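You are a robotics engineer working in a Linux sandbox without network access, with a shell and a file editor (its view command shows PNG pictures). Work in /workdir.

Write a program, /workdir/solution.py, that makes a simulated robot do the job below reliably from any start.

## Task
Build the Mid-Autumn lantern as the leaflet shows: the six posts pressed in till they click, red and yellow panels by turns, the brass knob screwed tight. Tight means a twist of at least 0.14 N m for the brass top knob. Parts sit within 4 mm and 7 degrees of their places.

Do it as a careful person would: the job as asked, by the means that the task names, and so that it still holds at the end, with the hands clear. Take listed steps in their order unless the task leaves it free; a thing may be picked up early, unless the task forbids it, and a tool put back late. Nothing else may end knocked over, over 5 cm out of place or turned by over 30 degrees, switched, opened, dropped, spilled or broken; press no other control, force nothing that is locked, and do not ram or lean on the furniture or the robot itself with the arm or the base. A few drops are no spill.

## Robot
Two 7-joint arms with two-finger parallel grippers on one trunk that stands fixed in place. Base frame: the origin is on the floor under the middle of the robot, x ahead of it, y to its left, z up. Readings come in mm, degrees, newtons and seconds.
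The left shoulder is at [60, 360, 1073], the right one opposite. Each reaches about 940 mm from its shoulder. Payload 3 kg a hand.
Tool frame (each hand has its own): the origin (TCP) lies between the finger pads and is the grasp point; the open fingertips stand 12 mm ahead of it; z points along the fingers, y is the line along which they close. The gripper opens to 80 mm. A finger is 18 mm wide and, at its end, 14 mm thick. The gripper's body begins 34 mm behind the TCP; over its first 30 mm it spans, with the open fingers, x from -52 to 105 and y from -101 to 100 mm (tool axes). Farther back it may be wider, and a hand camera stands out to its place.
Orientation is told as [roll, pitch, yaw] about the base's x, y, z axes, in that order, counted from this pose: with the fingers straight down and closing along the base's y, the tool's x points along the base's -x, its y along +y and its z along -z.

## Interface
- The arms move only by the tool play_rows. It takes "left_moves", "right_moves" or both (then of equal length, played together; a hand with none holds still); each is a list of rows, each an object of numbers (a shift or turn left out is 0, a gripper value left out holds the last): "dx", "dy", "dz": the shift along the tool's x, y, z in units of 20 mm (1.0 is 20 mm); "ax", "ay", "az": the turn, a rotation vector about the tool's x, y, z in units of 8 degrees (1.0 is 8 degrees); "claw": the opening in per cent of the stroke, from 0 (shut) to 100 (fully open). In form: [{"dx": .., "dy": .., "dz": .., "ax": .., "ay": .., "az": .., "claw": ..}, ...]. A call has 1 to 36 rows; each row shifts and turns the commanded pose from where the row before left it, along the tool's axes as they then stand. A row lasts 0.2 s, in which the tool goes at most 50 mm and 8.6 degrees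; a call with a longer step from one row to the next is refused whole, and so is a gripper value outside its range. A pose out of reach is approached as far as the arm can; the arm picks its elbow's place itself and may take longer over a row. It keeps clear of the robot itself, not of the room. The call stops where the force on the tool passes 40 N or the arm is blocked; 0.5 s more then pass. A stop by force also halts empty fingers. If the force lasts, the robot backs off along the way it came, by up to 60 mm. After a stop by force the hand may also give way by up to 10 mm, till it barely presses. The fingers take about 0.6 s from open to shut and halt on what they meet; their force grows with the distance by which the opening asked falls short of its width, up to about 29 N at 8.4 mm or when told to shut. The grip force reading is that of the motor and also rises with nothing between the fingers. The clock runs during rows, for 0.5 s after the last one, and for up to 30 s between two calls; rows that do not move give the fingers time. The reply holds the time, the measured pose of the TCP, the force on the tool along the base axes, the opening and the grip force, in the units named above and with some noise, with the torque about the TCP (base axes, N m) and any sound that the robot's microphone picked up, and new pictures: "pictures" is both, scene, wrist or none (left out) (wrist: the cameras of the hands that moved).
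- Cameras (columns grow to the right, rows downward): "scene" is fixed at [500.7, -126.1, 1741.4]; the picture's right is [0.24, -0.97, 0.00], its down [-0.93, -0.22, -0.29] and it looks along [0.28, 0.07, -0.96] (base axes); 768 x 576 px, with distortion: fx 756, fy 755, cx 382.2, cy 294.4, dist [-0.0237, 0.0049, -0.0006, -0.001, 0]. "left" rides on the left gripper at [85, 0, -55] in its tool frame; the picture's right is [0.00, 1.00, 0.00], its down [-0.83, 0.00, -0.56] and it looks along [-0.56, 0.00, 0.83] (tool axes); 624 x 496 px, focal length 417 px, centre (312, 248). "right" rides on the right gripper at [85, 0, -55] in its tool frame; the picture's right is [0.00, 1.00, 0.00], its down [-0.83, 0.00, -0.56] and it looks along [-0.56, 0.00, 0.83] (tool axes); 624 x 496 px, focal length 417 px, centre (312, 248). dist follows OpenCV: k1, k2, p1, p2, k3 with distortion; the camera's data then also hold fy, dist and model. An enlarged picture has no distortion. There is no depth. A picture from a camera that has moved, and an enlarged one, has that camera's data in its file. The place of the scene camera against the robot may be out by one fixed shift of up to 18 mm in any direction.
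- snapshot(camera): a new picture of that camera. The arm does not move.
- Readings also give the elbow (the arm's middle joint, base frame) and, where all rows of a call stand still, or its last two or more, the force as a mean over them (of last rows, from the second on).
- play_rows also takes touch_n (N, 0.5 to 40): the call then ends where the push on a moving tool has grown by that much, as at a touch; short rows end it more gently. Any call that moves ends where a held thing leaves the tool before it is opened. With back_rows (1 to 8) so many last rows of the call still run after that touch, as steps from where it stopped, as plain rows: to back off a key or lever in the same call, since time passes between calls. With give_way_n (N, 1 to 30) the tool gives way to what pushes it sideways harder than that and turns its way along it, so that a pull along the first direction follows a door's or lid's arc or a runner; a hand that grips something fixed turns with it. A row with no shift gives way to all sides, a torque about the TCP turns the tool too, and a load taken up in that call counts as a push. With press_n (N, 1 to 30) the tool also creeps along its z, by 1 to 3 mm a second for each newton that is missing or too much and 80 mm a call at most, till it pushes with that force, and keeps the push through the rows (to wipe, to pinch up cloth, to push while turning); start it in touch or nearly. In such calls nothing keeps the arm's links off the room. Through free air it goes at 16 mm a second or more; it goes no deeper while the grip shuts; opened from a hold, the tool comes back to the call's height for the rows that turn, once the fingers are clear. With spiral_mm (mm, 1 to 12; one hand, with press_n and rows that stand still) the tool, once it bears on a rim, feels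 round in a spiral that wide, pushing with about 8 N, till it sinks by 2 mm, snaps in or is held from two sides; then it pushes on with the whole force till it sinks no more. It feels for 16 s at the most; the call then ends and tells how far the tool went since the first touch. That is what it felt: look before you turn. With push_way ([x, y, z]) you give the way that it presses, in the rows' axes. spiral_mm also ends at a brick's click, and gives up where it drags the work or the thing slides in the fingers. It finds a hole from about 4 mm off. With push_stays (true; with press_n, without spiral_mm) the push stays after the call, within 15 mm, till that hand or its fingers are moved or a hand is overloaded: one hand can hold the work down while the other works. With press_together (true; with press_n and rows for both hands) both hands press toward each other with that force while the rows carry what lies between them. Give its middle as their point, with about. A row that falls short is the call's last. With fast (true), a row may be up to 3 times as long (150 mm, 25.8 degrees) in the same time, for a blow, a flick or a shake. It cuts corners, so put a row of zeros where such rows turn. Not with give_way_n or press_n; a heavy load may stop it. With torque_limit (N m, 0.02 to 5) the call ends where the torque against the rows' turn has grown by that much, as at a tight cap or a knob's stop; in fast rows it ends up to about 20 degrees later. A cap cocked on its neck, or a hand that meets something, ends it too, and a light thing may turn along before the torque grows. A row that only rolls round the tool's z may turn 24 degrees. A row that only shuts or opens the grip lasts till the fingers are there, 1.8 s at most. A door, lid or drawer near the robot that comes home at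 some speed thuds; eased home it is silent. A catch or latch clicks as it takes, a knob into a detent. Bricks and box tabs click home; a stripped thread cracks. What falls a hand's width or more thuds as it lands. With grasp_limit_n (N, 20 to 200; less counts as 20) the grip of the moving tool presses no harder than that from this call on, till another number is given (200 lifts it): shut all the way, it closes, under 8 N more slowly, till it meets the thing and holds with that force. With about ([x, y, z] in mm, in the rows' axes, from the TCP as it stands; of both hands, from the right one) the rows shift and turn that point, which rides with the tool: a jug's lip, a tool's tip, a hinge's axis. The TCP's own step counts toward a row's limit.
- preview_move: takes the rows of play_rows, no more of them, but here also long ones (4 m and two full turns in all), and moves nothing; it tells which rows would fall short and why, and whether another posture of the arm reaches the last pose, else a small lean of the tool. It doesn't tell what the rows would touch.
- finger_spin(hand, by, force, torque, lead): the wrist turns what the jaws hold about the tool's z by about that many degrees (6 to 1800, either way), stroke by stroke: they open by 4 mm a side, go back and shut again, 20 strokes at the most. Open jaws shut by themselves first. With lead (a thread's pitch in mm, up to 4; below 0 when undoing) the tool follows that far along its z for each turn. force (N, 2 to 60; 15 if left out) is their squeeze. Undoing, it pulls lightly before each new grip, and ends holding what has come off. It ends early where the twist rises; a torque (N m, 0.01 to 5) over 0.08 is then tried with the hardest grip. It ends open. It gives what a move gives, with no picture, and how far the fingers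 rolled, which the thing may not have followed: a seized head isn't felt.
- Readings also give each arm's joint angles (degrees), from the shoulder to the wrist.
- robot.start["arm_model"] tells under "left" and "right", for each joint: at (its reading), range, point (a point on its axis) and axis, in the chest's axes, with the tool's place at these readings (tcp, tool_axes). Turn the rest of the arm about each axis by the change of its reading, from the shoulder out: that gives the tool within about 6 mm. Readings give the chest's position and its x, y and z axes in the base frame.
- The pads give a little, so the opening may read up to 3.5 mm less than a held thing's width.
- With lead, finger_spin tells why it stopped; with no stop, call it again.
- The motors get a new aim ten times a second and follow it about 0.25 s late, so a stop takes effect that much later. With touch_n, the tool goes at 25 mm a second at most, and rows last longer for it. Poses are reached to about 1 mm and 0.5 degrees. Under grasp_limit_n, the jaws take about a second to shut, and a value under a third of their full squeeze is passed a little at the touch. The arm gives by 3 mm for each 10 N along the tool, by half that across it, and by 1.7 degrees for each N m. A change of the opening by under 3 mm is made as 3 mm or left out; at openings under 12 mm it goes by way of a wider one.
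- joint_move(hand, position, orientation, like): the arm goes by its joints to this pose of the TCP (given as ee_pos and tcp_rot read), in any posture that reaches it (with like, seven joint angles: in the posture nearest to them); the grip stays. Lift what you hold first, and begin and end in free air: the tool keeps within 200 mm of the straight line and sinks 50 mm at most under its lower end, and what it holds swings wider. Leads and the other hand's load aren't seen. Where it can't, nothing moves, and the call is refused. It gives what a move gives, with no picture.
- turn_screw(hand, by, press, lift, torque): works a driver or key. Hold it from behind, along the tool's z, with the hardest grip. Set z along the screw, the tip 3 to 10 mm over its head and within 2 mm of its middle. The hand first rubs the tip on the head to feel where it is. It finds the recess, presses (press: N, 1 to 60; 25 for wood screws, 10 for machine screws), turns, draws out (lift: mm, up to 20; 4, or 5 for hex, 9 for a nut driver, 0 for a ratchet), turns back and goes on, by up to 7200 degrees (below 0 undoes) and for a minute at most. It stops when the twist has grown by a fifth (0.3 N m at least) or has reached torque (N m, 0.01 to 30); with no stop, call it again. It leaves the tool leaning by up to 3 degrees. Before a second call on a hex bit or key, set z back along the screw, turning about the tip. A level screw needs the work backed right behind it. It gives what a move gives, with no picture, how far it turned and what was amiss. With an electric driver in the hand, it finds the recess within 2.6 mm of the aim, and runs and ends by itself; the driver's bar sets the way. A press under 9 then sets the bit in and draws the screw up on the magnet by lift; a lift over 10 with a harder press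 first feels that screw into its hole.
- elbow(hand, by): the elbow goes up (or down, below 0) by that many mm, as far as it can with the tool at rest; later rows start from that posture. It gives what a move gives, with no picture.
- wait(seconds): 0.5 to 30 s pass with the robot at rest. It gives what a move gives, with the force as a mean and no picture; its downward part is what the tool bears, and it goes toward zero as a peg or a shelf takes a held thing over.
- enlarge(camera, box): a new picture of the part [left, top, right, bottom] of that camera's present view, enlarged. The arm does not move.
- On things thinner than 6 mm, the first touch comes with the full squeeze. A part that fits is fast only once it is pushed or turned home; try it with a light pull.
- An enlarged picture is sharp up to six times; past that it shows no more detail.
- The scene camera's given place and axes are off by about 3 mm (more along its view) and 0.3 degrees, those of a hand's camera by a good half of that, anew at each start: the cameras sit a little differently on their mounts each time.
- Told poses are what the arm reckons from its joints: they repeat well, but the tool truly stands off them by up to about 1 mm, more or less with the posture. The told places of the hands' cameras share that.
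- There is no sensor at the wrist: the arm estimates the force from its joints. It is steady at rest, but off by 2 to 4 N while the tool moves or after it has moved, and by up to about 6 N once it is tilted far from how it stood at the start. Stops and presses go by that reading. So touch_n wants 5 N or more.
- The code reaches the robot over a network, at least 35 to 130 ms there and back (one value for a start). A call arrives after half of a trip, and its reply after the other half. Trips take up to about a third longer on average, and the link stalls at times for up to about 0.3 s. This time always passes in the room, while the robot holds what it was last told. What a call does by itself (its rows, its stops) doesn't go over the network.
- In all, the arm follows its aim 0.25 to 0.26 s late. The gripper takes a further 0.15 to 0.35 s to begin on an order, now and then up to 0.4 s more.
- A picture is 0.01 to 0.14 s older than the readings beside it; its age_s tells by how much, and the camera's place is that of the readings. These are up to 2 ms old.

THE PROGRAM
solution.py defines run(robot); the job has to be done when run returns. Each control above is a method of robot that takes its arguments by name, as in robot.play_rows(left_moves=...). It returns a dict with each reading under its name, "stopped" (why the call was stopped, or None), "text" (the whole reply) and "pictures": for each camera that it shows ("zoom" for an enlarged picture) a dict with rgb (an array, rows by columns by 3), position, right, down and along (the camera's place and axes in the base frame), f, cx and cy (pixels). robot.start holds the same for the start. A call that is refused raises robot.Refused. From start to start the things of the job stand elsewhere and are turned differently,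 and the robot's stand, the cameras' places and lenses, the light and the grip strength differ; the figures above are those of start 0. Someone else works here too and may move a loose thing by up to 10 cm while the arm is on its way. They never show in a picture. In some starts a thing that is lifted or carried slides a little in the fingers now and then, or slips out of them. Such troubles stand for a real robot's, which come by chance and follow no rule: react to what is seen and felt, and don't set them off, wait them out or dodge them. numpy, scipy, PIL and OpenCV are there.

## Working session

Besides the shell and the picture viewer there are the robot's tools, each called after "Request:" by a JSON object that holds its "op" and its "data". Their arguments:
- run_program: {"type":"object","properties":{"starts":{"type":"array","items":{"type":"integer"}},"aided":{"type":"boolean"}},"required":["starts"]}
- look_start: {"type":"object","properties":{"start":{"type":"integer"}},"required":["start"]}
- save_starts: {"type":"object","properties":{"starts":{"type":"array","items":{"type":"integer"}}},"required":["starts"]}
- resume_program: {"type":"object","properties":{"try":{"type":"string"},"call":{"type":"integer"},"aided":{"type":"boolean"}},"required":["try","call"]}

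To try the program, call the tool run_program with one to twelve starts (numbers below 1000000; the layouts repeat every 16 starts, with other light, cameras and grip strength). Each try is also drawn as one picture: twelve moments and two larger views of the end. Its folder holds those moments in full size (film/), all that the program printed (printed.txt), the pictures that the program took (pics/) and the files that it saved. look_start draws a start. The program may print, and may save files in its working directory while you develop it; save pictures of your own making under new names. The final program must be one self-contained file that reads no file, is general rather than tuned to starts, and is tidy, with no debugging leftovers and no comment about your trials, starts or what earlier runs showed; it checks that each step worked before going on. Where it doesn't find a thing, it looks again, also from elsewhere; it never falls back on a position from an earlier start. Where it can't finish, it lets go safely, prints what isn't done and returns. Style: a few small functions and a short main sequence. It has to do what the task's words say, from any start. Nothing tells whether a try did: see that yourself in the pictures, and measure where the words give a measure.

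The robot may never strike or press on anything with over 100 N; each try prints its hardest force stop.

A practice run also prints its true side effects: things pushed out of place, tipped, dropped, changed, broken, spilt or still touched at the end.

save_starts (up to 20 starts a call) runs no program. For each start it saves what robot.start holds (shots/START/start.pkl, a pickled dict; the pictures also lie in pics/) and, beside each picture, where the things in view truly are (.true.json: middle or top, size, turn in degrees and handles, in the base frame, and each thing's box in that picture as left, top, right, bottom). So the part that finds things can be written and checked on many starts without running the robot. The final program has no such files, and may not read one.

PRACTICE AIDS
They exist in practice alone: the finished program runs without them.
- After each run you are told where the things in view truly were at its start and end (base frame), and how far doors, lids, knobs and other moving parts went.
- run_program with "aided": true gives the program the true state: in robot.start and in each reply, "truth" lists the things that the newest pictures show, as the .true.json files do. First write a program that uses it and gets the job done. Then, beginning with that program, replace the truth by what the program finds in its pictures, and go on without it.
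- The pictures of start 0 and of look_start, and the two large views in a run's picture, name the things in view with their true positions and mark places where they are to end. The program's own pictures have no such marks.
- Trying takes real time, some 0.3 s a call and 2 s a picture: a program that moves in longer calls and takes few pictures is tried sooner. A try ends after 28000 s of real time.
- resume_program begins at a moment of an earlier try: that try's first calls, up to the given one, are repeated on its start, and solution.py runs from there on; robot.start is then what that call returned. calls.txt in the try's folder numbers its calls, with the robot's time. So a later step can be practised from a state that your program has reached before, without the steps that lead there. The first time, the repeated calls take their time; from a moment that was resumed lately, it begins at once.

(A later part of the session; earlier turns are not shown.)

Request:
{"op": "run_program", "data": {"starts": [48,49,50,51,52,53,54,55,56,57,58,59], "aided": true}}

```text
start 48: the program ran to its end; ended at 94 s after 56 calls; force stops 0; side effects: none; picture: runs/031_start48/film.png
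truly, at the start (base frame, mm): lantern base middle [824.0, -41.0, 822.0], turned -94.0 degrees; red silk panel middle [626.0, -97.0, 790.0], turned 9.0 degrees; yellow silk panel middle [644.0, -207.0, 790.0], turned 9.0 degrees; red silk panel middle [632.0, -132.0, 790.0], turned 9.0 degrees; shadow drum middle [664.0, 267.0, 759.0], turned 13.0 degrees; yellow silk panel middle [650.0, -244.0, 790.0], turned 9.0 degrees; red silk panel middle [638.0, -169.0, 790.0], turned 9.0 degrees; yellow silk panel middle [657.0, -284.0, 790.0], turned 9.0 degrees; green lantern roof middle [805.0, 195.0, 741.0], turned -90.0 degrees; electric candle middle [674.0, 192.0, 762.0], turned 8.0 degrees; six-sided top frame middle [655.0, 75.0, 727.0], turned -90.0 degrees; bamboo post middle [755.0, -202.0, 797.0], turned 3.0 degrees; bamboo post middle [757.0, -244.0, 797.0], turned 3.0 degrees; bamboo post middle [759.0, -286.0, 797.0], turned 3.0 degrees; bamboo post middle [761.0, -328.0, 797.0], turned 3.0 degrees; bamboo post middle [763.0, -370.0, 797.0], turned 3.0 degrees
truly, at the end (base frame, mm): lantern base middle [832.0, -43.0, 822.0], turned -95.0 degrees; yellow silk panel middle [644.0, -207.0, 790.0], turned 9.0 degrees; red silk panel middle [632.0, -132.0, 790.0], turned 9.0 degrees; shadow drum middle [664.0, 267.0, 759.0], turned 13.0 degrees; yellow silk panel middle [650.0, -244.0, 790.0], turned 9.0 degrees; red silk panel middle [638.0, -169.0, 790.0], turned 9.0 degrees; yellow silk panel middle [657.0, -284.0, 790.0], turned 9.0 degrees; green lantern roof middle [805.0, 195.0, 741.0], turned -90.0 degrees; electric candle middle [801.0, -31.0, 778.0], turned -63.0 degrees; six-sided top frame middle [655.0, 75.0, 727.0], turned -90.0 degrees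; bamboo post middle [755.0, -202.0, 797.0], turned 3.0 degrees; bamboo post middle [757.0, -244.0, 797.0], turned 3.0 degrees; bamboo post middle [759.0, -286.0, 797.0], turned 3.0 degrees; bamboo post middle [761.0, -328.0, 797.0], turned 3.0 degrees; bamboo post middle [763.0, -370.0, 797.0], turned 3.0 degrees; bamboo post middle [765.0, -412.0, 797.0], turned 3.0 degrees
TROUBLE install candle the candle is not where it should be call 56
"solution.py", line 1208, in save
    pickle.dump(dict(n=SPY.n, bench={k:v for k,v in bench.__dict__.items() if k not in('left','right','hands')}, hands=[{k:v for k,v in h.__dict__.items() if k not in('robot','state')} for h in bench.hands]), open(f's{i}.pkl','wb'))
    ~~~~~~~~~~~^^^^^^^^^^^^^^^^^^^^^^^^^^^^^^^^^^^^^^^^^^^^^^^^^^^^^^^^^^^^^^^^^^^^^^^^^^^^^^^^^^^^^^^^^^^^^^^^^^^^^^^^^^^^^^^^^^^^^^^^^^^^^^^^^^^^^^^^^^^^^^^^^^^^^^^^^^^^^^^^^^^^^^^^^^^^^^^^^^^^^^^^^^^^^^^^^^^^^^^^^^^^^^^^^^^^^^^^^
_pickle.PicklingError: Can't pickle <class '<run_path>.Hold'>: import of module '<run_path>' failed

start 49: the program ran to its end; ended at 122 s after 69 calls; force stops 0; side effects: none; picture: runs/031_start49/film.png
truly, at the start (base frame, mm): lantern base middle [814.0, -40.0, 822.0], turned -92.0 degrees; red silk panel middle [684.0, -170.0, 790.0], turned 6.0 degrees; yellow silk panel middle [696.0, -281.0, 790.0], turned 6.0 degrees; red silk panel middle [688.0, -205.0, 790.0], turned 6.0 degrees; shadow drum middle [609.0, 240.0, 759.0], turned 25.0 degrees; yellow silk panel middle [700.0, -319.0, 790.0], turned 6.0 degrees; red silk panel middle [692.0, -243.0, 790.0], turned 6.0 degrees; yellow silk panel middle [704.0, -359.0, 790.0], turned 6.0 degrees; green lantern roof middle [805.0, 195.0, 741.0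], turned -90.0 degrees; electric candle middle [686.0, 281.0, 762.0], turned 160.0 degrees; six-sided top frame middle [632.0, 75.0, 727.0], turned -88.0 degrees; bamboo post middle [851.0, -194.0, 797.0], turned -4.0 degrees; bamboo post middle [848.0, -236.0, 797.0], turned -4.0 degrees; bamboo post middle [844.0, -277.0, 797.0], turned -4.0 degrees; bamboo post middle [841.0, -319.0, 797.0], turned -4.0 degrees; bamboo post middle [838.0, -361.0, 797.0], turned -4.0 degrees
truly, at the end (base frame, mm): lantern base middle [810.0, -39.0, 822.0], turned -92.0 degrees; red silk panel middle [684.0, -170.0, 790.0], turned 6.0 degrees; yellow silk panel middle [696.0, -281.0, 790.0], turned 6.0 degrees; red silk panel middle [688.0, -205.0, 790.0], turned 6.0 degrees; shadow drum middle [609.0, 240.0, 759.0], turned 25.0 degrees; yellow silk panel middle [700.0, -319.0, 790.0], turned 6.0 degrees; red silk panel middle [692.0, -243.0, 790.0], turned 6.0 degrees; yellow silk panel middle [704.0, -359.0, 790.0], turned 6.0 degrees; green lantern roof middle [805.0, 195.0, 741.0], turned -90.0 degrees; electric candle middle [811.0, -39.0, 778.0], turned -138.0 degrees; six-sided top frame middle [632.0, 75.0, 727.0], turned -88.0 degrees; bamboo post middle [851.0, -194.0, 797.0], turned -4.0 degrees; bamboo post middle [848.0, -236.0, 797.0], turned -4.0 degrees; bamboo post middle [844.0, -277.0, 797.0], turned -4.0 degrees; bamboo post middle [841.0, -319.0, 797.0], turned -4.0 degrees; bamboo post middle [838.0, -361.0, 797.0], turned -4.0 degrees
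"solution.py", line 1208, in save
    pickle.dump(dict(n=SPY.n, bench={k:v for k,v in bench.__dict__.items() if k not in('left','right','hands')}, hands=[{k:v for k,v in h.__dict__.items() if k not in('robot','state')} for h in bench.hands]), open(f's{i}.pkl','wb'))
    ~~~~~~~~~~~^^^^^^^^^^^^^^^^^^^^^^^^^^^^^^^^^^^^^^^^^^^^^^^^^^^^^^^^^^^^^^^^^^^^^^^^^^^^^^^^^^^^^^^^^^^^^^^^^^^^^^^^^^^^^^^^^^^^^^^^^^^^^^^^^^^^^^^^^^^^^^^^^^^^^^^^^^^^^^^^^^^^^^^^^^^^^^^^^^^^^^^^^^^^^^^^^^^^^^^^^^^^^^^^^^^^^^^^^
_pickle.PicklingError: Can't pickle <class '<run_path>.Plan'>: import of module '<run_path>' failed

start 50: the program ran to its end; ended at 103 s after 49 calls; force stops 0; side effects: none; picture: runs/031_start50/film.png
truly, at the start (base frame, mm): lantern base middle [812.0, -80.0, 822.0], turned -90.0 degrees; red silk panel middle [676.0, -186.0, 790.0], turned -21.0 degrees; yellow silk panel middle [635.0, -290.0, 790.0], turned -21.0 degrees; red silk panel middle [663.0, -219.0, 790.0], turned -21.0 degrees; shadow drum middle [757.0, 324.0, 759.0], turned -176.0 degrees; yellow silk panel middle [621.0, -325.0, 790.0], turned -21.0 degrees; red silk panel middle [649.0, -254.0, 790.0], turned -21.0 degrees; yellow silk panel middle [606.0, -363.0, 790.0], turned -21.0 degrees; green lantern roof middle [805.0, 145.0, 741.0], turned -90.0 degrees; electric candle middle [680.0, 253.0, 762.0], turned -50.0 degrees; six-sided top frame middle [616.0, 107.0, 727.0], turned -159.0 degrees; bamboo post middle [870.0, -220.0, 797.0], turned -6.0 degrees; bamboo post middle [866.0, -262.0, 797.0], turned -6.0 degrees; bamboo post middle [861.0, -304.0, 797.0], turned -6.0 degrees; bamboo post middle [857.0, -345.0, 797.0], turned -6.0 degrees; bamboo post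 middle [853.0, -387.0, 797.0], turned -6.0 degrees
truly, at the end (base frame, mm): lantern base middle [811.0, -80.0, 822.0], turned -90.0 degrees; red silk panel middle [676.0, -186.0, 790.0], turned -21.0 degrees; yellow silk panel middle [635.0, -290.0, 790.0], turned -21.0 degrees; red silk panel middle [663.0, -219.0, 790.0], turned -21.0 degrees; shadow drum middle [757.0, 324.0, 759.0], turned -176.0 degrees; yellow silk panel middle [621.0, -325.0, 790.0], turned -21.0 degrees; red silk panel middle [649.0, -254.0, 790.0], turned -21.0 degrees; yellow silk panel middle [606.0, -363.0, 790.0], turned -21.0 degrees; green lantern roof middle [805.0, 145.0, 741.0], turned -90.0 degrees; electric candle middle [811.0, -80.0, 778.0], turned 44.0 degrees; six-sided top frame middle [616.0, 107.0, 727.0], turned -159.0 degrees; bamboo post middle [870.0, -220.0, 797.0], turned -6.0 degrees; bamboo post middle [866.0, -262.0, 797.0], turned -6.0 degrees; bamboo post middle [861.0, -304.0, 797.0], turned -6.0 degrees; bamboo post middle [857.0, -345.0, 797.0], turned -6.0 degrees; bamboo post middle [853.0, -387.0, 797.0], turned -6.0 degrees
"solution.py", line 1208, in save
    pickle.dump(dict(n=SPY.n, bench={k:v for k,v in bench.__dict__.items() if k not in('left','right','hands')}, hands=[{k:v for k,v in h.__dict__.items() if k not in('robot','state')} for h in bench.hands]), open(f's{i}.pkl','wb'))
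    ~~~~~~~~~~~^^^^^^^^^^^^^^^^^^^^^^^^^^^^^^^^^^^^^^^^^^^^^^^^^^^^^^^^^^^^^^^^^^^^^^^^^^^^^^^^^^^^^^^^^^^^^^^^^^^^^^^^^^^^^^^^^^^^^^^^^^^^^^^^^^^^^^^^^^^^^^^^^^^^^^^^^^^^^^^^^^^^^^^^^^^^^^^^^^^^^^^^^^^^^^^^^^^^^^^^^^^^^^^^^^^^^^^^^
_pickle.PicklingError: Can't pickle <class '<run_path>.Plan'>: import of module '<run_path>' failed

start 51: the program ran to its end; ended at 97 s after 49 calls; force stops 0; side effects: none; picture: runs/031_start51/film.png
truly, at the start (base frame, mm): lantern base middle [817.0, -45.0, 822.0], turned -87.0 degrees; red silk panel middle [727.0, -219.0, 790.0], turned -19.0 degrees; yellow silk panel middle [690.0, -325.0, 790.0], turned -19.0 degrees; red silk panel middle [715.0, -253.0, 790.0], turned -19.0 degrees; shadow drum middle [672.0, 384.0, 759.0], turned 96.0 degrees; yellow silk panel middle [678.0, -361.0, 790.0], turned -19.0 degrees; red silk panel middle [703.0, -289.0, 790.0], turned -19.0 degrees; yellow silk panel middle [665.0, -399.0, 790.0], turned -19.0 degrees; green lantern roof middle [805.0, 195.0, 741.0], turned -90.0 degrees; electric candle middle [596.0, 238.0, 762.0], turned -6.0 degrees; six-sided top frame middle [640.0, 90.0, 727.0], turned -80.0 degrees; bamboo post middle [863.0, -194.0, 797.0], turned -14.0 degrees; bamboo post middle [853.0, -235.0, 797.0], turned -14.0 degrees; bamboo post middle [842.0, -275.0, 797.0], turned -14.0 degrees; bamboo post middle [832.0, -316.0, 797.0], turned -14.0 degrees; bamboo post middle [822.0, -357.0, 797.0], turned -14.0 degrees
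truly, at the end (base frame, mm): lantern base middle [818.0, -44.0, 822.0], turned -87.0 degrees; red silk panel middle [727.0, -219.0, 790.0], turned -19.0 degrees; yellow silk panel middle [690.0, -325.0, 790.0], turned -19.0 degrees; red silk panel middle [715.0, -253.0, 790.0], turned -19.0 degrees; shadow drum middle [672.0, 384.0, 759.0], turned 96.0 degrees; yellow silk panel middle [678.0, -361.0, 790.0], turned -19.0 degrees; red silk panel middle [703.0, -289.0, 790.0], turned -19.0 degrees; yellow silk panel middle [665.0, -399.0, 790.0], turned -19.0 degrees; green lantern roof middle [805.0, 195.0, 741.0], turned -90.0 degrees; electric candle middle [818.0, -45.0, 778.0], turned 116.0 degrees; six-sided top frame middle [640.0, 90.0, 727.0], turned -80.0 degrees; bamboo post middle [863.0, -194.0, 797.0], turned -14.0 degrees; bamboo post middle [853.0, -235.0, 797.0], turned -14.0 degrees; bamboo post middle [842.0, -275.0, 797.0], turned -14.0 degrees; bamboo post middle [832.0, -316.0, 797.0], turned -14.0 degrees; bamboo post middle [822.0, -357.0, 797.0], turned -14.0 degrees
"solution.py", line 1208, in save
    pickle.dump(dict(n=SPY.n, bench={k:v for k,v in bench.__dict__.items() if k not in('left','right','hands')}, hands=[{k:v for k,v in h.__dict__.items() if k not in('robot','state')} for h in bench.hands]), open(f's{i}.pkl','wb'))
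    ~~~~~~~~~~~^^^^^^^^^^^^^^^^^^^^^^^^^^^^^^^^^^^^^^^^^^^^^^^^^^^^^^^^^^^^^^^^^^^^^^^^^^^^^^^^^^^^^^^^^^^^^^^^^^^^^^^^^^^^^^^^^^^^^^^^^^^^^^^^^^^^^^^^^^^^^^^^^^^^^^^^^^^^^^^^^^^^^^^^^^^^^^^^^^^^^^^^^^^^^^^^^^^^^^^^^^^^^^^^^^^^^^^^^
_pickle.PicklingError: Can't pickle <class '<run_path>.Plan'>: import of module '<run_path>' failed

start 52: the program ran to its end; ended at 92 s after 56 calls; force stops 0; side effects: none; picture: runs/031_start52/film.png
truly, at the start (base frame, mm): lantern base middle [815.0, -23.0, 822.0], turned -92.0 degrees; red silk panel middle [676.0, -141.0, 790.0], turned -19.0 degrees; yellow silk panel middle [640.0, -247.0, 790.0], turned -19.0 degrees; red silk panel middle [665.0, -175.0, 790.0], turned -19.0 degrees; shadow drum middle [655.0, 227.0, 759.0], turned -7.0 degrees; yellow silk panel middle [628.0, -283.0, 790.0], turned -19.0 degrees; red silk panel middle [653.0, -211.0, 790.0], turned -19.0 degrees; yellow silk panel middle [615.0, -321.0, 790.0], turned -19.0 degrees; green lantern roof middle [805.0, 195.0, 741.0], turned -90.0 degrees; electric candle middle [783.0, 384.0, 762.0], turned -22.0 degrees; six-sided top frame middle [628.0, 50.0, 727.0], turned 6.0 degrees; bamboo post middle [863.0, -195.0, 797.0], turned -11.0 degrees; bamboo post middle [855.0, -237.0, 797.0], turned -11.0 degrees; bamboo post middle [847.0, -278.0, 797.0], turned -11.0 degrees; bamboo post middle [839.0, -319.0, 797.0], turned -11.0 degrees; bamboo post middle [832.0, -360.0, 797.0], turned -11.0 degrees
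truly, at the end (base frame, mm): lantern base middle [815.0, -23.0, 822.0], turned -92.0 degrees; red silk panel middle [676.0, -141.0, 790.0], turned -19.0 degrees; yellow silk panel middle [640.0, -247.0, 790.0], turned -19.0 degrees; red silk panel middle [665.0, -175.0, 790.0], turned -19.0 degrees; shadow drum middle [655.0, 227.0, 759.0], turned -7.0 degrees; yellow silk panel middle [628.0, -283.0, 790.0], turned -19.0 degrees; red silk panel middle [653.0, -211.0, 790.0], turned -19.0 degrees; yellow silk panel middle [615.0, -321.0, 790.0], turned -19.0 degrees; green lantern roof middle [805.0, 195.0, 741.0], turned -90.0 degrees; electric candle middle [815.0, -22.0, 778.0], turned -92.0 degrees; six-sided top frame middle [628.0, 50.0, 727.0], turned 6.0 degrees; bamboo post middle [863.0, -195.0, 797.0], turned -11.0 degrees; bamboo post middle [855.0, -237.0, 797.0], turned -11.0 degrees; bamboo post middle [847.0, -278.0, 797.0], turned -11.0 degrees; bamboo post middle [839.0, -319.0, 797.0], turned -11.0 degrees; bamboo post middle [832.0, -360.0, 797.0], turned -11.0 degrees
"solution.py", line 1208, in save
    pickle.dump(dict(n=SPY.n, bench={k:v for k,v in bench.__dict__.items() if k not in('left','right','hands')}, hands=[{k:v for k,v in h.__dict__.items() if k not in('robot','state')} for h in bench.hands]), open(f's{i}.pkl','wb'))
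    ~~~~~~~~~~~^^^^^^^^^^^^^^^^^^^^^^^^^^^^^^^^^^^^^^^^^^^^^^^^^^^^^^^^^^^^^^^^^^^^^^^^^^^^^^^^^^^^^^^^^^^^^^^^^^^^^^^^^^^^^^^^^^^^^^^^^^^^^^^^^^^^^^^^^^^^^^^^^^^^^^^^^^^^^^^^^^^^^^^^^^^^^^^^^^^^^^^^^^^^^^^^^^^^^^^^^^^^^^^^^^^^^^^^^
_pickle.PicklingError: Can't pickle <class '<run_path>.Plan'>: import of module '<run_path>' failed

start 53: the program ran to its end; ended at 86 s after 46 calls; force stops 0; side effects: none; picture: runs/031_start53/film.png
truly, at the start (base frame, mm): lantern base middle [802.0, 35.0, 822.0], turned -86.0 degrees; red silk panel middle [636.0, -138.0, 790.0], turned 0.0 degrees; yellow silk panel middle [635.0, -250.0, 790.0], turned 0.0 degrees; red silk panel middle [635.0, -174.0, 790.0], turned 0.0 degrees; shadow drum middle [747.0, 374.0, 759.0], turned -13.0 degrees; yellow silk panel middle [635.0, -288.0, 790.0], turned 0.0 degrees; red silk panel middle [635.0, -212.0, 790.0], turned 0.0 degrees; green lantern roof middle [805.0, 245.0, 741.0], turned -90.0 degrees; electric candle middle [632.0, 411.0, 762.0], turned -35.0 degrees; six-sided top frame middle [635.0, 139.0, 727.0], turned 92.0 degrees; bamboo post middle [750.0, -140.0, 797.0], turned 30.0 degrees; bamboo post middle [771.0, -176.0, 797.0], turned 30.0 degrees; bamboo post middle [792.0, -212.0, 797.0], turned 30.0 degrees; bamboo post middle [813.0, -249.0, 797.0], turned 30.0 degrees; bamboo post middle [834.0, -285.0, 797.0], turned 30.0 degrees; bamboo post middle [855.0, -321.0, 797.0], turned 30.0 degrees
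truly, at the end (base frame, mm): lantern base middle [802.0, 35.0, 822.0], turned -86.0 degrees; red silk panel middle [636.0, -138.0, 790.0], turned 0.0 degrees; yellow silk panel middle [635.0, -250.0, 790.0], turned 0.0 degrees; red silk panel middle [635.0, -174.0, 790.0], turned 0.0 degrees; shadow drum middle [747.0, 374.0, 759.0], turned -13.0 degrees; yellow silk panel middle [635.0, -288.0, 790.0], turned 0.0 degrees; red silk panel middle [635.0, -212.0, 790.0], turned 0.0 degrees; yellow silk panel middle [635.0, -328.0, 790.0], turned 0.0 degrees; green lantern roof middle [805.0, 245.0, 741.0], turned -90.0 degrees; electric candle middle [802.0, 35.0, 778.0], turned -121.0 degrees; six-sided top frame middle [635.0, 139.0, 727.0], turned 92.0 degrees; bamboo post middle [750.0, -140.0, 797.0], turned 30.0 degrees; bamboo post middle [771.0, -176.0, 797.0], turned 30.0 degrees; bamboo post middle [792.0, -212.0, 797.0], turned 30.0 degrees; bamboo post middle [813.0, -249.0, 797.0], turned 30.0 degrees; bamboo post middle [834.0, -285.0, 797.0], turned 30.0 degrees
"solution.py", line 1208, in save
    pickle.dump(dict(n=SPY.n, bench={k:v for k,v in bench.__dict__.items() if k not in('left','right','hands')}, hands=[{k:v for k,v in h.__dict__.items() if k not in('robot','state')} for h in bench.hands]), open(f's{i}.pkl','wb'))
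    ~~~~~~~~~~~^^^^^^^^^^^^^^^^^^^^^^^^^^^^^^^^^^^^^^^^^^^^^^^^^^^^^^^^^^^^^^^^^^^^^^^^^^^^^^^^^^^^^^^^^^^^^^^^^^^^^^^^^^^^^^^^^^^^^^^^^^^^^^^^^^^^^^^^^^^^^^^^^^^^^^^^^^^^^^^^^^^^^^^^^^^^^^^^^^^^^^^^^^^^^^^^^^^^^^^^^^^^^^^^^^^^^^^^^
_pickle.PicklingError: Can't pickle <class '<run_path>.Plan'>: import of module '<run_path>' failed

start 54: the program ran to its end; ended at 93 s after 47 calls; force stops 0; side effects: none; picture: runs/031_start54/film.png
truly, at the start (base frame, mm): lantern base middle [818.0, -138.0, 822.0], turned -92.0 degrees; red silk panel middle [687.0, -274.0, 790.0], turned -18.0 degrees; yellow silk panel middle [653.0, -380.0, 790.0], turned -18.0 degrees; red silk panel middle [676.0, -308.0, 790.0], turned -18.0 degrees; shadow drum middle [612.0, 216.0, 759.0], turned 99.0 degrees; yellow silk panel middle [641.0, -416.0, 790.0], turned -18.0 degrees; red silk panel middle [664.0, -344.0, 790.0], turned -18.0 degrees; yellow silk panel middle [628.0, -454.0, 790.0], turned -18.0 degrees; green lantern roof middle [805.0, 95.0, 741.0], turned -90.0 degrees; electric candle middle [618.0, 82.0, 762.0], turned 127.0 degrees; six-sided top frame middle [652.0, -44.0, 727.0], turned -90.0 degrees; bamboo post middle [792.0, -267.0, 797.0], turned 0.0 degrees; bamboo post middle [792.0, -309.0, 797.0], turned 0.0 degrees; bamboo post middle [792.0, -351.0, 797.0], turned 0.0 degrees; bamboo post middle [792.0, -393.0, 797.0], turned 0.0 degrees; bamboo post middle [792.0, -435.0, 797.0], turned 0.0 degrees
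truly, at the end (base frame, mm): lantern base middle [817.0, -139.0, 822.0], turned -92.0 degrees; red silk panel middle [687.0, -274.0, 790.0], turned -18.0 degrees; yellow silk panel middle [653.0, -380.0, 790.0], turned -18.0 degrees; red silk panel middle [676.0, -308.0, 790.0], turned -18.0 degrees; shadow drum middle [612.0, 216.0, 759.0], turned 99.0 degrees; yellow silk panel middle [641.0, -416.0, 790.0], turned -18.0 degrees; red silk panel middle [664.0, -344.0, 790.0], turned -18.0 degrees; yellow silk panel middle [628.0, -454.0, 790.0], turned -18.0 degrees; green lantern roof middle [805.0, 95.0, 741.0], turned -90.0 degrees; electric candle middle [817.0, -139.0, 778.0], turned 124.0 degrees; six-sided top frame middle [652.0, -44.0, 727.0], turned -90.0 degrees; bamboo post middle [792.0, -267.0, 797.0], turned 0.0 degrees; bamboo post middle [792.0, -309.0, 797.0], turned 0.0 degrees; bamboo post middle [792.0, -351.0, 797.0], turned 0.0 degrees; bamboo post middle [792.0, -393.0, 797.0], turned 0.0 degrees; bamboo post middle [792.0, -435.0, 797.0], turned 0.0 degrees
"solution.py", line 1208, in save
    pickle.dump(dict(n=SPY.n, bench={k:v for k,v in bench.__dict__.items() if k not in('left','right','hands')}, hands=[{k:v for k,v in h.__dict__.items() if k not in('robot','state')} for h in bench.hands]), open(f's{i}.pkl','wb'))
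    ~~~~~~~~~~~^^^^^^^^^^^^^^^^^^^^^^^^^^^^^^^^^^^^^^^^^^^^^^^^^^^^^^^^^^^^^^^^^^^^^^^^^^^^^^^^^^^^^^^^^^^^^^^^^^^^^^^^^^^^^^^^^^^^^^^^^^^^^^^^^^^^^^^^^^^^^^^^^^^^^^^^^^^^^^^^^^^^^^^^^^^^^^^^^^^^^^^^^^^^^^^^^^^^^^^^^^^^^^^^^^^^^^^^^
_pickle.PicklingError: Can't pickle <class '<run_path>.Plan'>: import of module '<run_path>' failed

start 55: the program ran to its end; ended at 96 s after 49 calls; force stops 0; side effects: none; picture: runs/031_start55/film.png
truly, at the start (base frame, mm): lantern base middle [822.0, -95.0, 822.0], turned -85.0 degrees; red silk panel middle [667.0, -301.0, 790.0], turned 17.0 degrees; yellow silk panel middle [699.0, -408.0, 790.0], turned 17.0 degrees; red silk panel middle [677.0, -335.0, 790.0], turned 17.0 degrees; shadow drum middle [718.0, 284.0, 759.0], turned 148.0 degrees; yellow silk panel middle [710.0, -445.0, 790.0], turned 17.0 degrees; red silk panel middle [688.0, -372.0, 790.0], turned 17.0 degrees; yellow silk panel middle [721.0, -483.0, 790.0], turned 17.0 degrees; green lantern roof middle [805.0, 145.0, 741.0], turned -90.0 degrees; electric candle middle [586.0, 184.0, 762.0], turned 128.0 degrees; six-sided top frame middle [631.0, 47.0, 727.0], turned -86.0 degrees; bamboo post middle [841.0, -221.0, 797.0], turned 0.0 degrees; bamboo post middle [842.0, -263.0, 797.0], turned 0.0 degrees; bamboo post middle [842.0, -305.0, 797.0], turned 0.0 degrees; bamboo post middle [842.0, -347.0, 797.0], turned 0.0 degrees; bamboo post middle [843.0, -389.0, 797.0], turned 0.0 degrees
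truly, at the end (base frame, mm): lantern base middle [822.0, -95.0, 822.0], turned -85.0 degrees; red silk panel middle [667.0, -301.0, 790.0], turned 17.0 degrees; yellow silk panel middle [699.0, -408.0, 790.0], turned 17.0 degrees; red silk panel middle [677.0, -335.0, 790.0], turned 17.0 degrees; shadow drum middle [718.0, 284.0, 759.0], turned 148.0 degrees; yellow silk panel middle [710.0, -445.0, 790.0], turned 17.0 degrees; red silk panel middle [688.0, -372.0, 790.0], turned 17.0 degrees; yellow silk panel middle [721.0, -483.0, 790.0], turned 17.0 degrees; green lantern roof middle [805.0, 145.0, 741.0], turned -90.0 degrees; electric candle middle [822.0, -96.0, 778.0], turned -124.0 degrees; six-sided top frame middle [631.0, 47.0, 727.0], turned -86.0 degrees; bamboo post middle [841.0, -221.0, 797.0], turned 0.0 degrees; bamboo post middle [842.0, -263.0, 797.0], turned 0.0 degrees; bamboo post middle [842.0, -305.0, 797.0], turned 0.0 degrees; bamboo post middle [842.0, -347.0, 797.0], turned 0.0 degrees; bamboo post middle [843.0, -389.0, 797.0], turned 0.0 degrees
"solution.py", line 1208, in save
    pickle.dump(dict(n=SPY.n, bench={k:v for k,v in bench.__dict__.items() if k not in('left','right','hands')}, hands=[{k:v for k,v in h.__dict__.items() if k not in('robot','state')} for h in bench.hands]), open(f's{i}.pkl','wb'))
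    ~~~~~~~~~~~^^^^^^^^^^^^^^^^^^^^^^^^^^^^^^^^^^^^^^^^^^^^^^^^^^^^^^^^^^^^^^^^^^^^^^^^^^^^^^^^^^^^^^^^^^^^^^^^^^^^^^^^^^^^^^^^^^^^^^^^^^^^^^^^^^^^^^^^^^^^^^^^^^^^^^^^^^^^^^^^^^^^^^^^^^^^^^^^^^^^^^^^^^^^^^^^^^^^^^^^^^^^^^^^^^^^^^^^^
_pickle.PicklingError: Can't pickle <class '<run_path>.Plan'>: import of module '<run_path>' failed

start 56: the program ran to its end; ended at 98 s after 49 calls; force stops 0; side effects: none; picture: runs/031_start56/film.png
truly, at the start (base frame, mm): lantern base middle [821.0, -21.0, 822.0], turned -85.0 degrees; red silk panel middle [667.0, -126.0, 790.0], turned 5.0 degrees; yellow silk panel middle [677.0, -238.0, 790.0], turned 5.0 degrees; red silk panel middle [670.0, -162.0, 790.0], turned 5.0 degrees; shadow drum middle [741.0, 347.0, 759.0], turned 46.0 degrees; yellow silk panel middle [680.0, -275.0, 790.0], turned 5.0 degrees; red silk panel middle [673.0, -200.0, 790.0], turned 5.0 degrees; yellow silk panel middle [683.0, -315.0, 790.0], turned 5.0 degrees; green lantern roof middle [790.0, 192.0, 741.0], turned -83.0 degrees; electric candle middle [617.0, 229.0, 762.0], turned 157.0 degrees; six-sided top frame middle [610.0, 50.0, 727.0], turned 93.0 degrees; bamboo post middle [767.0, -213.0, 797.0], turned 8.0 degrees; bamboo post middle [773.0, -255.0, 797.0], turned 8.0 degrees; bamboo post middle [779.0, -296.0, 797.0], turned 8.0 degrees; bamboo post middle [785.0, -338.0, 797.0], turned 8.0 degrees; bamboo post middle [792.0, -380.0, 797.0], turned 8.0 degrees
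truly, at the end (base frame, mm): lantern base middle [821.0, -20.0, 822.0], turned -85.0 degrees; red silk panel middle [667.0, -126.0, 790.0], turned 5.0 degrees; yellow silk panel middle [677.0, -238.0, 790.0], turned 5.0 degrees; red silk panel middle [670.0, -162.0, 790.0], turned 5.0 degrees; shadow drum middle [741.0, 347.0, 759.0], turned 46.0 degrees; yellow silk panel middle [680.0, -275.0, 790.0], turned 5.0 degrees; red silk panel middle [673.0, -200.0, 790.0], turned 5.0 degrees; yellow silk panel middle [683.0, -315.0, 790.0], turned 5.0 degrees; green lantern roof middle [790.0, 192.0, 741.0], turned -83.0 degrees; electric candle middle [821.0, -20.0, 778.0], turned -95.0 degrees; six-sided top frame middle [610.0, 50.0, 727.0], turned 93.0 degrees; bamboo post middle [767.0, -213.0, 797.0], turned 8.0 degrees; bamboo post middle [773.0, -255.0, 797.0], turned 8.0 degrees; bamboo post middle [779.0, -296.0, 797.0], turned 8.0 degrees; bamboo post middle [785.0, -338.0, 797.0], turned 8.0 degrees; bamboo post middle [792.0, -380.0, 797.0], turned 8.0 degrees
"solution.py", line 1208, in save
    pickle.dump(dict(n=SPY.n, bench={k:v for k,v in bench.__dict__.items() if k not in('left','right','hands')}, hands=[{k:v for k,v in h.__dict__.items() if k not in('robot','state')} for h in bench.hands]), open(f's{i}.pkl','wb'))
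    ~~~~~~~~~~~^^^^^^^^^^^^^^^^^^^^^^^^^^^^^^^^^^^^^^^^^^^^^^^^^^^^^^^^^^^^^^^^^^^^^^^^^^^^^^^^^^^^^^^^^^^^^^^^^^^^^^^^^^^^^^^^^^^^^^^^^^^^^^^^^^^^^^^^^^^^^^^^^^^^^^^^^^^^^^^^^^^^^^^^^^^^^^^^^^^^^^^^^^^^^^^^^^^^^^^^^^^^^^^^^^^^^^^^^
_pickle.PicklingError: Can't pickle <class '<run_path>.Plan'>: import of module '<run_path>' failed

start 57: the program ran to its end; ended at 110 s after 58 calls; force stops 0; side effects: none; picture: runs/031_start57/film.png
truly, at the start (base frame, mm): lantern base middle [820.0, -20.0, 822.0], turned -89.0 degrees; red silk panel middle [664.0, -170.0, 790.0], turned -7.0 degrees; yellow silk panel middle [649.0, -281.0, 790.0], turned -7.0 degrees; red silk panel middle [659.0, -205.0, 790.0], turned -7.0 degrees; shadow drum middle [639.0, 410.0, 759.0], turned 101.0 degrees; yellow silk panel middle [644.0, -318.0, 790.0], turned -7.0 degrees; red silk panel middle [654.0, -243.0, 790.0], turned -7.0 degrees; yellow silk panel middle [639.0, -358.0, 790.0], turned -7.0 degrees; green lantern roof middle [805.0, 195.0, 741.0], turned -90.0 degrees; electric candle middle [693.0, 316.0, 762.0], turned 148.0 degrees; six-sided top frame middle [655.0, 75.0, 727.0], turned -90.0 degrees; bamboo post middle [762.0, -216.0, 797.0], turned 22.0 degrees; bamboo post middle [778.0, -255.0, 797.0], turned 22.0 degrees; bamboo post middle [793.0, -294.0, 797.0], turned 22.0 degrees; bamboo post middle [809.0, -333.0, 797.0], turned 22.0 degrees; bamboo post middle [825.0, -372.0, 797.0], turned 22.0 degrees
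truly, at the end (base frame, mm): lantern base middle [830.0, -19.0, 822.0], turned -89.0 degrees; red silk panel middle [664.0, -170.0, 790.0], turned -7.0 degrees; yellow silk panel middle [649.0, -281.0, 790.0], turned -7.0 degrees; red silk panel middle [659.0, -205.0, 790.0], turned -7.0 degrees; shadow drum middle [639.0, 410.0, 759.0], turned 101.0 degrees; yellow silk panel middle [644.0, -318.0, 790.0], turned -7.0 degrees; red silk panel middle [654.0, -243.0, 790.0], turned -7.0 degrees; yellow silk panel middle [639.0, -358.0, 790.0], turned -7.0 degrees; green lantern roof middle [805.0, 195.0, 741.0], turned -90.0 degrees; electric candle middle [799.0, -14.0, 778.0], turned -142.0 degrees; six-sided top frame middle [655.0, 75.0, 727.0], turned -90.0 degrees; bamboo post middle [762.0, -216.0, 797.0], turned 22.0 degrees; bamboo post middle [778.0, -255.0, 797.0], turned 22.0 degrees; bamboo post middle [793.0, -294.0, 797.0], turned 22.0 degrees; bamboo post middle [809.0, -333.0, 797.0], turned 22.0 degrees; bamboo post middle [825.0, -372.0, 797.0], turned 22.0 degrees
TROUBLE install candle the candle is not where it should be call 58
"solution.py", line 1208, in save
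    pickle.dump(dict(n=SPY.n, bench={k:v for k,v in bench.__dict__.items() if k not in('left','right','hands')}, hands=[{k:v for k,v in h.__dict__.items() if k not in('robot','state')} for h in bench.hands]), open(f's{i}.pkl','wb'))
    ~~~~~~~~~~~^^^^^^^^^^^^^^^^^^^^^^^^^^^^^^^^^^^^^^^^^^^^^^^^^^^^^^^^^^^^^^^^^^^^^^^^^^^^^^^^^^^^^^^^^^^^^^^^^^^^^^^^^^^^^^^^^^^^^^^^^^^^^^^^^^^^^^^^^^^^^^^^^^^^^^^^^^^^^^^^^^^^^^^^^^^^^^^^^^^^^^^^^^^^^^^^^^^^^^^^^^^^^^^^^^^^^^^^^
_pickle.PicklingError: Can't pickle <class '<run_path>.Hold'>: import of module '<run_path>' failed

start 58: the program ran to its end; ended at 98 s after 50 calls; force stops 0; side effects: none; picture: runs/031_start58/film.png
truly, at the start (base frame, mm): lantern base middle [822.0, -39.0, 822.0], turned -91.0 degrees; red silk panel middle [649.0, -221.0, 790.0], turned 18.0 degrees; yellow silk panel middle [684.0, -327.0, 790.0], turned 18.0 degrees; red silk panel middle [660.0, -255.0, 790.0], turned 18.0 degrees; shadow drum middle [714.0, 381.0, 759.0], turned -73.0 degrees; yellow silk panel middle [695.0, -363.0, 790.0], turned 18.0 degrees; red silk panel middle [672.0, -291.0, 790.0], turned 18.0 degrees; yellow silk panel middle [708.0, -401.0, 790.0], turned 18.0 degrees; green lantern roof middle [805.0, 195.0, 741.0], turned -90.0 degrees; electric candle middle [624.0, 165.0, 762.0], turned 69.0 degrees; six-sided top frame middle [643.0, 35.0, 727.0], turned -82.0 degrees; bamboo post middle [822.0, -179.0, 797.0], turned 2.0 degrees; bamboo post middle [823.0, -221.0, 797.0], turned 2.0 degrees; bamboo post middle [824.0, -263.0, 797.0], turned 2.0 degrees; bamboo post middle [825.0, -305.0, 797.0], turned 2.0 degrees; bamboo post middle [826.0, -347.0, 797.0], turned 2.0 degrees
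truly, at the end (base frame, mm): lantern base middle [821.0, -40.0, 822.0], turned -91.0 degrees; red silk panel middle [649.0, -221.0, 790.0], turned 18.0 degrees; yellow silk panel middle [684.0, -327.0, 790.0], turned 18.0 degrees; red silk panel middle [660.0, -255.0, 790.0], turned 18.0 degrees; shadow drum middle [714.0, 381.0, 759.0], turned -73.0 degrees; yellow silk panel middle [695.0, -363.0, 790.0], turned 18.0 degrees; red silk panel middle [672.0, -291.0, 790.0], turned 18.0 degrees; yellow silk panel middle [708.0, -401.0, 790.0], turned 18.0 degrees; green lantern roof middle [805.0, 195.0, 741.0], turned -90.0 degrees; electric candle middle [821.0, -40.0, 778.0], turned 165.0 degrees; six-sided top frame middle [643.0, 35.0, 727.0], turned -82.0 degrees; bamboo post middle [822.0, -179.0, 797.0], turned 2.0 degrees; bamboo post middle [823.0, -221.0, 797.0], turned 2.0 degrees; bamboo post middle [824.0, -263.0, 797.0], turned 2.0 degrees; bamboo post middle [825.0, -305.0, 797.0], turned 2.0 degrees; bamboo post middle [826.0, -347.0, 797.0], turned 2.0 degrees
"solution.py", line 1208, in save
    pickle.dump(dict(n=SPY.n, bench={k:v for k,v in bench.__dict__.items() if k not in('left','right','hands')}, hands=[{k:v for k,v in h.__dict__.items() if k not in('robot','state')} for h in bench.hands]), open(f's{i}.pkl','wb'))
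    ~~~~~~~~~~~^^^^^^^^^^^^^^^^^^^^^^^^^^^^^^^^^^^^^^^^^^^^^^^^^^^^^^^^^^^^^^^^^^^^^^^^^^^^^^^^^^^^^^^^^^^^^^^^^^^^^^^^^^^^^^^^^^^^^^^^^^^^^^^^^^^^^^^^^^^^^^^^^^^^^^^^^^^^^^^^^^^^^^^^^^^^^^^^^^^^^^^^^^^^^^^^^^^^^^^^^^^^^^^^^^^^^^^^^
_pickle.PicklingError: Can't pickle <class '<run_path>.Plan'>: import of module '<run_path>' failed

start 59: the program ran to its end; ended at 112 s after 59 calls; force stops 0; side effects: none; picture: runs/031_start59/film.png
truly, at the start (base frame, mm): lantern base middle [816.0, -74.0, 822.0], turned -90.0 degrees; red silk panel middle [683.0, -251.0, 790.0], turned -10.0 degrees; yellow silk panel middle [664.0, -362.0, 790.0], turned -10.0 degrees; red silk panel middle [677.0, -287.0, 790.0], turned -10.0 degrees; shadow drum middle [666.0, 279.0, 759.0], turned 52.0 degrees; yellow silk panel middle [658.0, -399.0, 790.0], turned -10.0 degrees; red silk panel middle [671.0, -324.0, 790.0], turned -10.0 degrees; yellow silk panel middle [651.0, -439.0, 790.0], turned -10.0 degrees; green lantern roof middle [805.0, 145.0, 741.0], turned -90.0 degrees; electric candle middle [662.0, 142.0, 762.0], turned -82.0 degrees; six-sided top frame middle [652.0, 19.0, 727.0], turned -88.0 degrees; bamboo post middle [786.0, -250.0, 797.0], turned 8.0 degrees; bamboo post middle [791.0, -292.0, 797.0], turned 8.0 degrees; bamboo post middle [797.0, -334.0, 797.0], turned 8.0 degrees; bamboo post middle [802.0, -375.0, 797.0], turned 8.0 degrees; bamboo post middle [808.0, -417.0, 797.0], turned 8.0 degrees
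truly, at the end (base frame, mm): lantern base middle [816.0, -74.0, 822.0], turned -90.0 degrees; red silk panel middle [683.0, -251.0, 790.0], turned -10.0 degrees; yellow silk panel middle [664.0, -362.0, 790.0], turned -10.0 degrees; red silk panel middle [677.0, -287.0, 790.0], turned -10.0 degrees; shadow drum middle [666.0, 279.0, 759.0], turned 52.0 degrees; yellow silk panel middle [658.0, -399.0, 790.0], turned -10.0 degrees; red silk panel middle [671.0, -324.0, 790.0], turned -10.0 degrees; yellow silk panel middle [651.0, -439.0, 790.0], turned -10.0 degrees; green lantern roof middle [805.0, 145.0, 741.0], turned -90.0 degrees; electric candle middle [815.0, -74.0, 778.0], turned 5.0 degrees; six-sided top frame middle [652.0, 19.0, 727.0], turned -88.0 degrees; bamboo post middle [786.0, -250.0, 797.0], turned 8.0 degrees; bamboo post middle [791.0, -292.0, 797.0], turned 8.0 degrees; bamboo post middle [797.0, -334.0, 797.0], turned 8.0 degrees; bamboo post middle [802.0, -375.0, 797.0], turned 8.0 degrees; bamboo post middle [808.0, -417.0, 797.0], turned 8.0 degrees
"solution.py", line 1208, in save
    pickle.dump(dict(n=SPY.n, bench={k:v for k,v in bench.__dict__.items() if k not in('left','right','hands')}, hands=[{k:v for k,v in h.__dict__.items() if k not in('robot','state')} for h in bench.hands]), open(f's{i}.pkl','wb'))
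    ~~~~~~~~~~~^^^^^^^^^^^^^^^^^^^^^^^^^^^^^^^^^^^^^^^^^^^^^^^^^^^^^^^^^^^^^^^^^^^^^^^^^^^^^^^^^^^^^^^^^^^^^^^^^^^^^^^^^^^^^^^^^^^^^^^^^^^^^^^^^^^^^^^^^^^^^^^^^^^^^^^^^^^^^^^^^^^^^^^^^^^^^^^^^^^^^^^^^^^^^^^^^^^^^^^^^^^^^^^^^^^^^^^^^
_pickle.PicklingError: Can't pickle <class '<run_path>.Plan'>: import of module '<run_path>' failed
```

```bash
cd /workdir && for s in 48 49 52 57 59 50 53; do echo "--- $s"; sed -n '/install candle/,$p' runs/031_start$s/full.txt | grep -v "^ *pickle\|solution.py\|~~\|Pickl\|^==" | cut -c1-120 | head -16; done; grep -h "measured candle" runs/031*/full.txt | sed -n '1,40p' | awk '{printf "%s | ", $0} END {print ""}' | sed 's/   measured candle//g'
```

```text
--- 48
plan candle left (0, 79, 0, 45, 16, 20) [11.2, 8.5] [ 673.2  190.1  799.  -135.    45. ] [ 820.7  -41.2  841.  -199.1   
   measured candle 0.78 [-2.85 -0.58  0.  ]
picked candle 17.1 [ 0.48 -0.37  1.05]
   measured candle 0.81 [-16.75   0.04   1.17]
   measured base 1.0 [ 3.45 -1.38  0.  ]
   steered [0.06 0.15]
   short 162.78925476529867 [0.1, -1.8, 0.8]
   measured candle 0.78 [-4.3   1.17  1.21]
   measured base 0.96 [0.09 0.18 0.  ]
   steered [0.08 0.07]
   short -0.5110607336736166 [-0.8, -0.6, 0.7]
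   measured base 0.88 [ 6.53 -5.8   0.  ]
   measured candle 0.0 [3.25 2.2  0.  ]
TROUBLE install candle the candle is not where it should be call 56

--- 49
plan candle left (0, 79, 0, 45, 16, 20) [11.2, 8.6] [683.1 280.  799.   90.   45. ] [ 809.3  -40.   841.  -197.5   45. ]
   measured candle 0.78 [ 1.4  -2.63  0.  ]
picked candle 15.7 [ 0.71  0.97 -0.85]
   measured candle 0.85 [6.26 0.17 1.31]
   measured base 0.95 [ 3.24 -0.1   0.  ]
   steered [0.43 0.41]
   short 162.3683757934026 [-1.7, -3.8, 0.1]
   measured candle 0.79 [-13.23   0.55  -1.69]
   measured base 0.97 [0.13 0.11 0.  ]
   steered [ 0.19 -0.39]
   short 160.23471208933415 [1.5, -2.8, 0.1]
   measured candle 0.87 [ 7.5  -0.63  4.07]
   measured base 0.98 [ 0.04 -0.07  0.  ]
   steered [-0.31  0.16]
   short 0.252442467559149 [-0.5, -2.4, -0.7]
   measured base 0.96 [-1.72  1.95  0.  ]
--- 52
plan candle left (0, 79, 0, 45, 16, 20) [11.2, 8.7] [ 780.   384.9  799.  -120.    45. ] [ 813.1  -23.8  841.  -197.3   
   measured candle 0.78 [-0.26  2.69  0.  ]
picked candle 17.2 [ 0.54 -0.14 -0.03]
   measured candle 0.83 [-8.29  0.26 -1.39]
   measured base 0.97 [1.42 0.32 0.  ]
   steered [-0.47  0.33]
   short 160.83969443614274 [-1.2, -0.5, 1.9]
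   measured candle 0.85 [ 7.94 -0.49 -1.82]
   measured base 0.97 [0.26 0.02 0.  ]
   steered [0.4  0.56]
   short 0.7338515453483296 [-1.3, 0.2, 1.7]
   measured base 0.98 [-0.54 -0.13  0.  ]
   measured candle 0.77 [ 0.09 -0.7   0.  ]

--- 57
plan candle left (0, 79, 0, 45, 16, 20) [11.2, 8.6] [695.6 317.5 799.   90.   45. ] [ 820.   -20.6  841.  -193.1   45. ]
   measured candle 0.81 [-1.46  2.06  0.  ]
picked candle 15.7 [ 0.32 -0.04 -0.67]
   measured candle 0.89 [-7.53  0.13 -1.78]
   measured base 0.97 [ 0.34 -0.27  0.  ]
   steered [-0.02 -0.43]
   short 160.18531949263354 [-2.1, 0.0, -1.2]
   measured candle 0.82 [-11.73  -0.33   4.17]
   measured base 0.96 [0.02 0.33 0.  ]
   steered [0.2  0.01]
   short 0.17063577253702533 [-1.5, -0.5, -1.5]
   measured base 0.9 [ 9.13 -4.59  0.  ]
   measured candle 0.15 [9.38 2.53 0.  ]
TROUBLE install candle the candle is not where it should be call 58

--- 59
plan candle left (0, 79, 0, 45, 16, 20) [11.2, 8.4] [661.9 141.3 799.   75.   45. ] [ 815.7  -75.   841.  -195.6   45. ]
   measured candle 0.65 [ 0.31 -0.09  0.  ]
picked candle 16.9 [-0.46 -0.6  -0.6 ]
   measured candle 1.0 [ 0.11  0.68 -0.22]
   measured base 0.97 [ 0.06 -0.17  0.  ]
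   steered [0.02 0.32]
   short 131.18727463121024 [-0.2, 0.6, 0.5]
   measured candle 0.98 [ 0.16 -0.37  0.95]
   measured base 0.97 [-0.1   0.01  0.  ]
   steered [-0.42  0.47]
   short 0.2295004335445583 [0.4, 0.0, -1.0]
   measured base 0.94 [-0.17 -0.3   0.  ]
   measured candle 0.73 [ 0.5  -0.62  0.  ]

--- 50
plan candle left (0, 79, 0, 45, 16, 20) [11.2, 8.4] [678.2 250.6 799.   75.   45. ] [ 810.6  -82.5  841.  -194.3   45. ]
   measured candle 0.7 [ 2.25 -0.04  0.  ]
picked candle 15.8 [-0.84 -0.01 -0.28]
   measured candle 0.94 [-1.13  0.34  0.33]
   measured base 0.97 [2.06 2.81 0.  ]
   steered [-0.11  0.07]
   short 0.12584691718291197 [1.4, 1.9, -1.4]
   measured base 0.87 [-0.    0.59  0.  ]
   measured candle 0.57 [-1.05  0.65  0.  ]

--- 53
plan candle left (0, 79, 0, 45, 16, 20) [11.2, 8.8] [ 631.3  409.4  799.  -105.    45. ] [ 801.3   36.2  841.  -190.2   
   measured candle 0.78 [-1.82  0.93  0.  ]
picked candle 16.1 [ 0.86 -0.55  0.72]
   measured candle 1.0 [-0.39 -0.1  -0.67]
   measured base 0.98 [ 0.76 -1.53  0.  ]
   steered [-0.12  0.61]
   short -0.4738766639510459 [-2.5, -0.1, 0.6]
   measured base 0.89 [ 0.13 -0.02  0.  ]
   measured candle 0.77 [0.62 0.09 0.  ]

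 0.78 [-2.85 -0.58  0.  ] |  0.81 [-16.75   0.04   1.17] |  0.78 [-4.3   1.17  1.21] |  0.0 [3.25 2.2  0.  ] |  0.78 [ 1.4  -2.63  0.  ] |  0.85 [6.26 0.17 1.31] |  0.79 [-13.23   0.55  -1.69] |  0.87 [ 7.5  -0.63  4.07] |  0.62 [-0.98  0.19  0.  ] |  0.7 [ 2.25 -0.04  0.  ] |  0.94 [-1.13  0.34  0.33] |  0.57 [-1.05  0.65  0.  ] |  0.7 [ 0.86 -1.2   0.  ] |  0.84 [-0.51  0.11  1.53] |  0.61 [-0.91 -0.    0.  ] |  0.78 [-0.26  2.69  0.  ] |  0.83 [-8.29  0.26 -1.39] |  0.85 [ 7.94 -0.49 -1.82] |  0.77 [ 0.09 -0.7   0.  ] |  0.78 [-1.82  0.93  0.  ] |  1.0 [-0.39 -0.1  -0.67] |  0.77 [0.62 0.09 0.  ] |  0.84 [ 3.2  -3.37  0.  ] |  0.82 [-0.6  -0.74 -2.45] |  0.77 [0.25 0.27 0.  ] |  0.67 [-0.49 -1.97  0.  ] |  0.87 [ 0.06  0.04 -4.43] |  0.82 [0.24 0.47 0.  ] |  0.63 [-2.13 -0.56  0.  ] |  1.0 [-0.5  -0.29 -1.09] |  0.74 [-0.52 -0.18  0.  ] |  0.81 [-1.46  2.06  0.  ] |  0.89 [-7.53  0.13 -1.78] |  0.82 [-11.73  -0.33   4.17] |  0.15 [9.38 2.53 0.  ] |  0.64 [0.85 0.86 0.  ] |  1.0 [ 0.17 -0.09 -1.35] |  0.81 [0.45 0.56 0.  ] |  0.65 [ 0.31 -0.09  0.  ] |  1.0 [ 0.11  0.68 -0.22] | 
```

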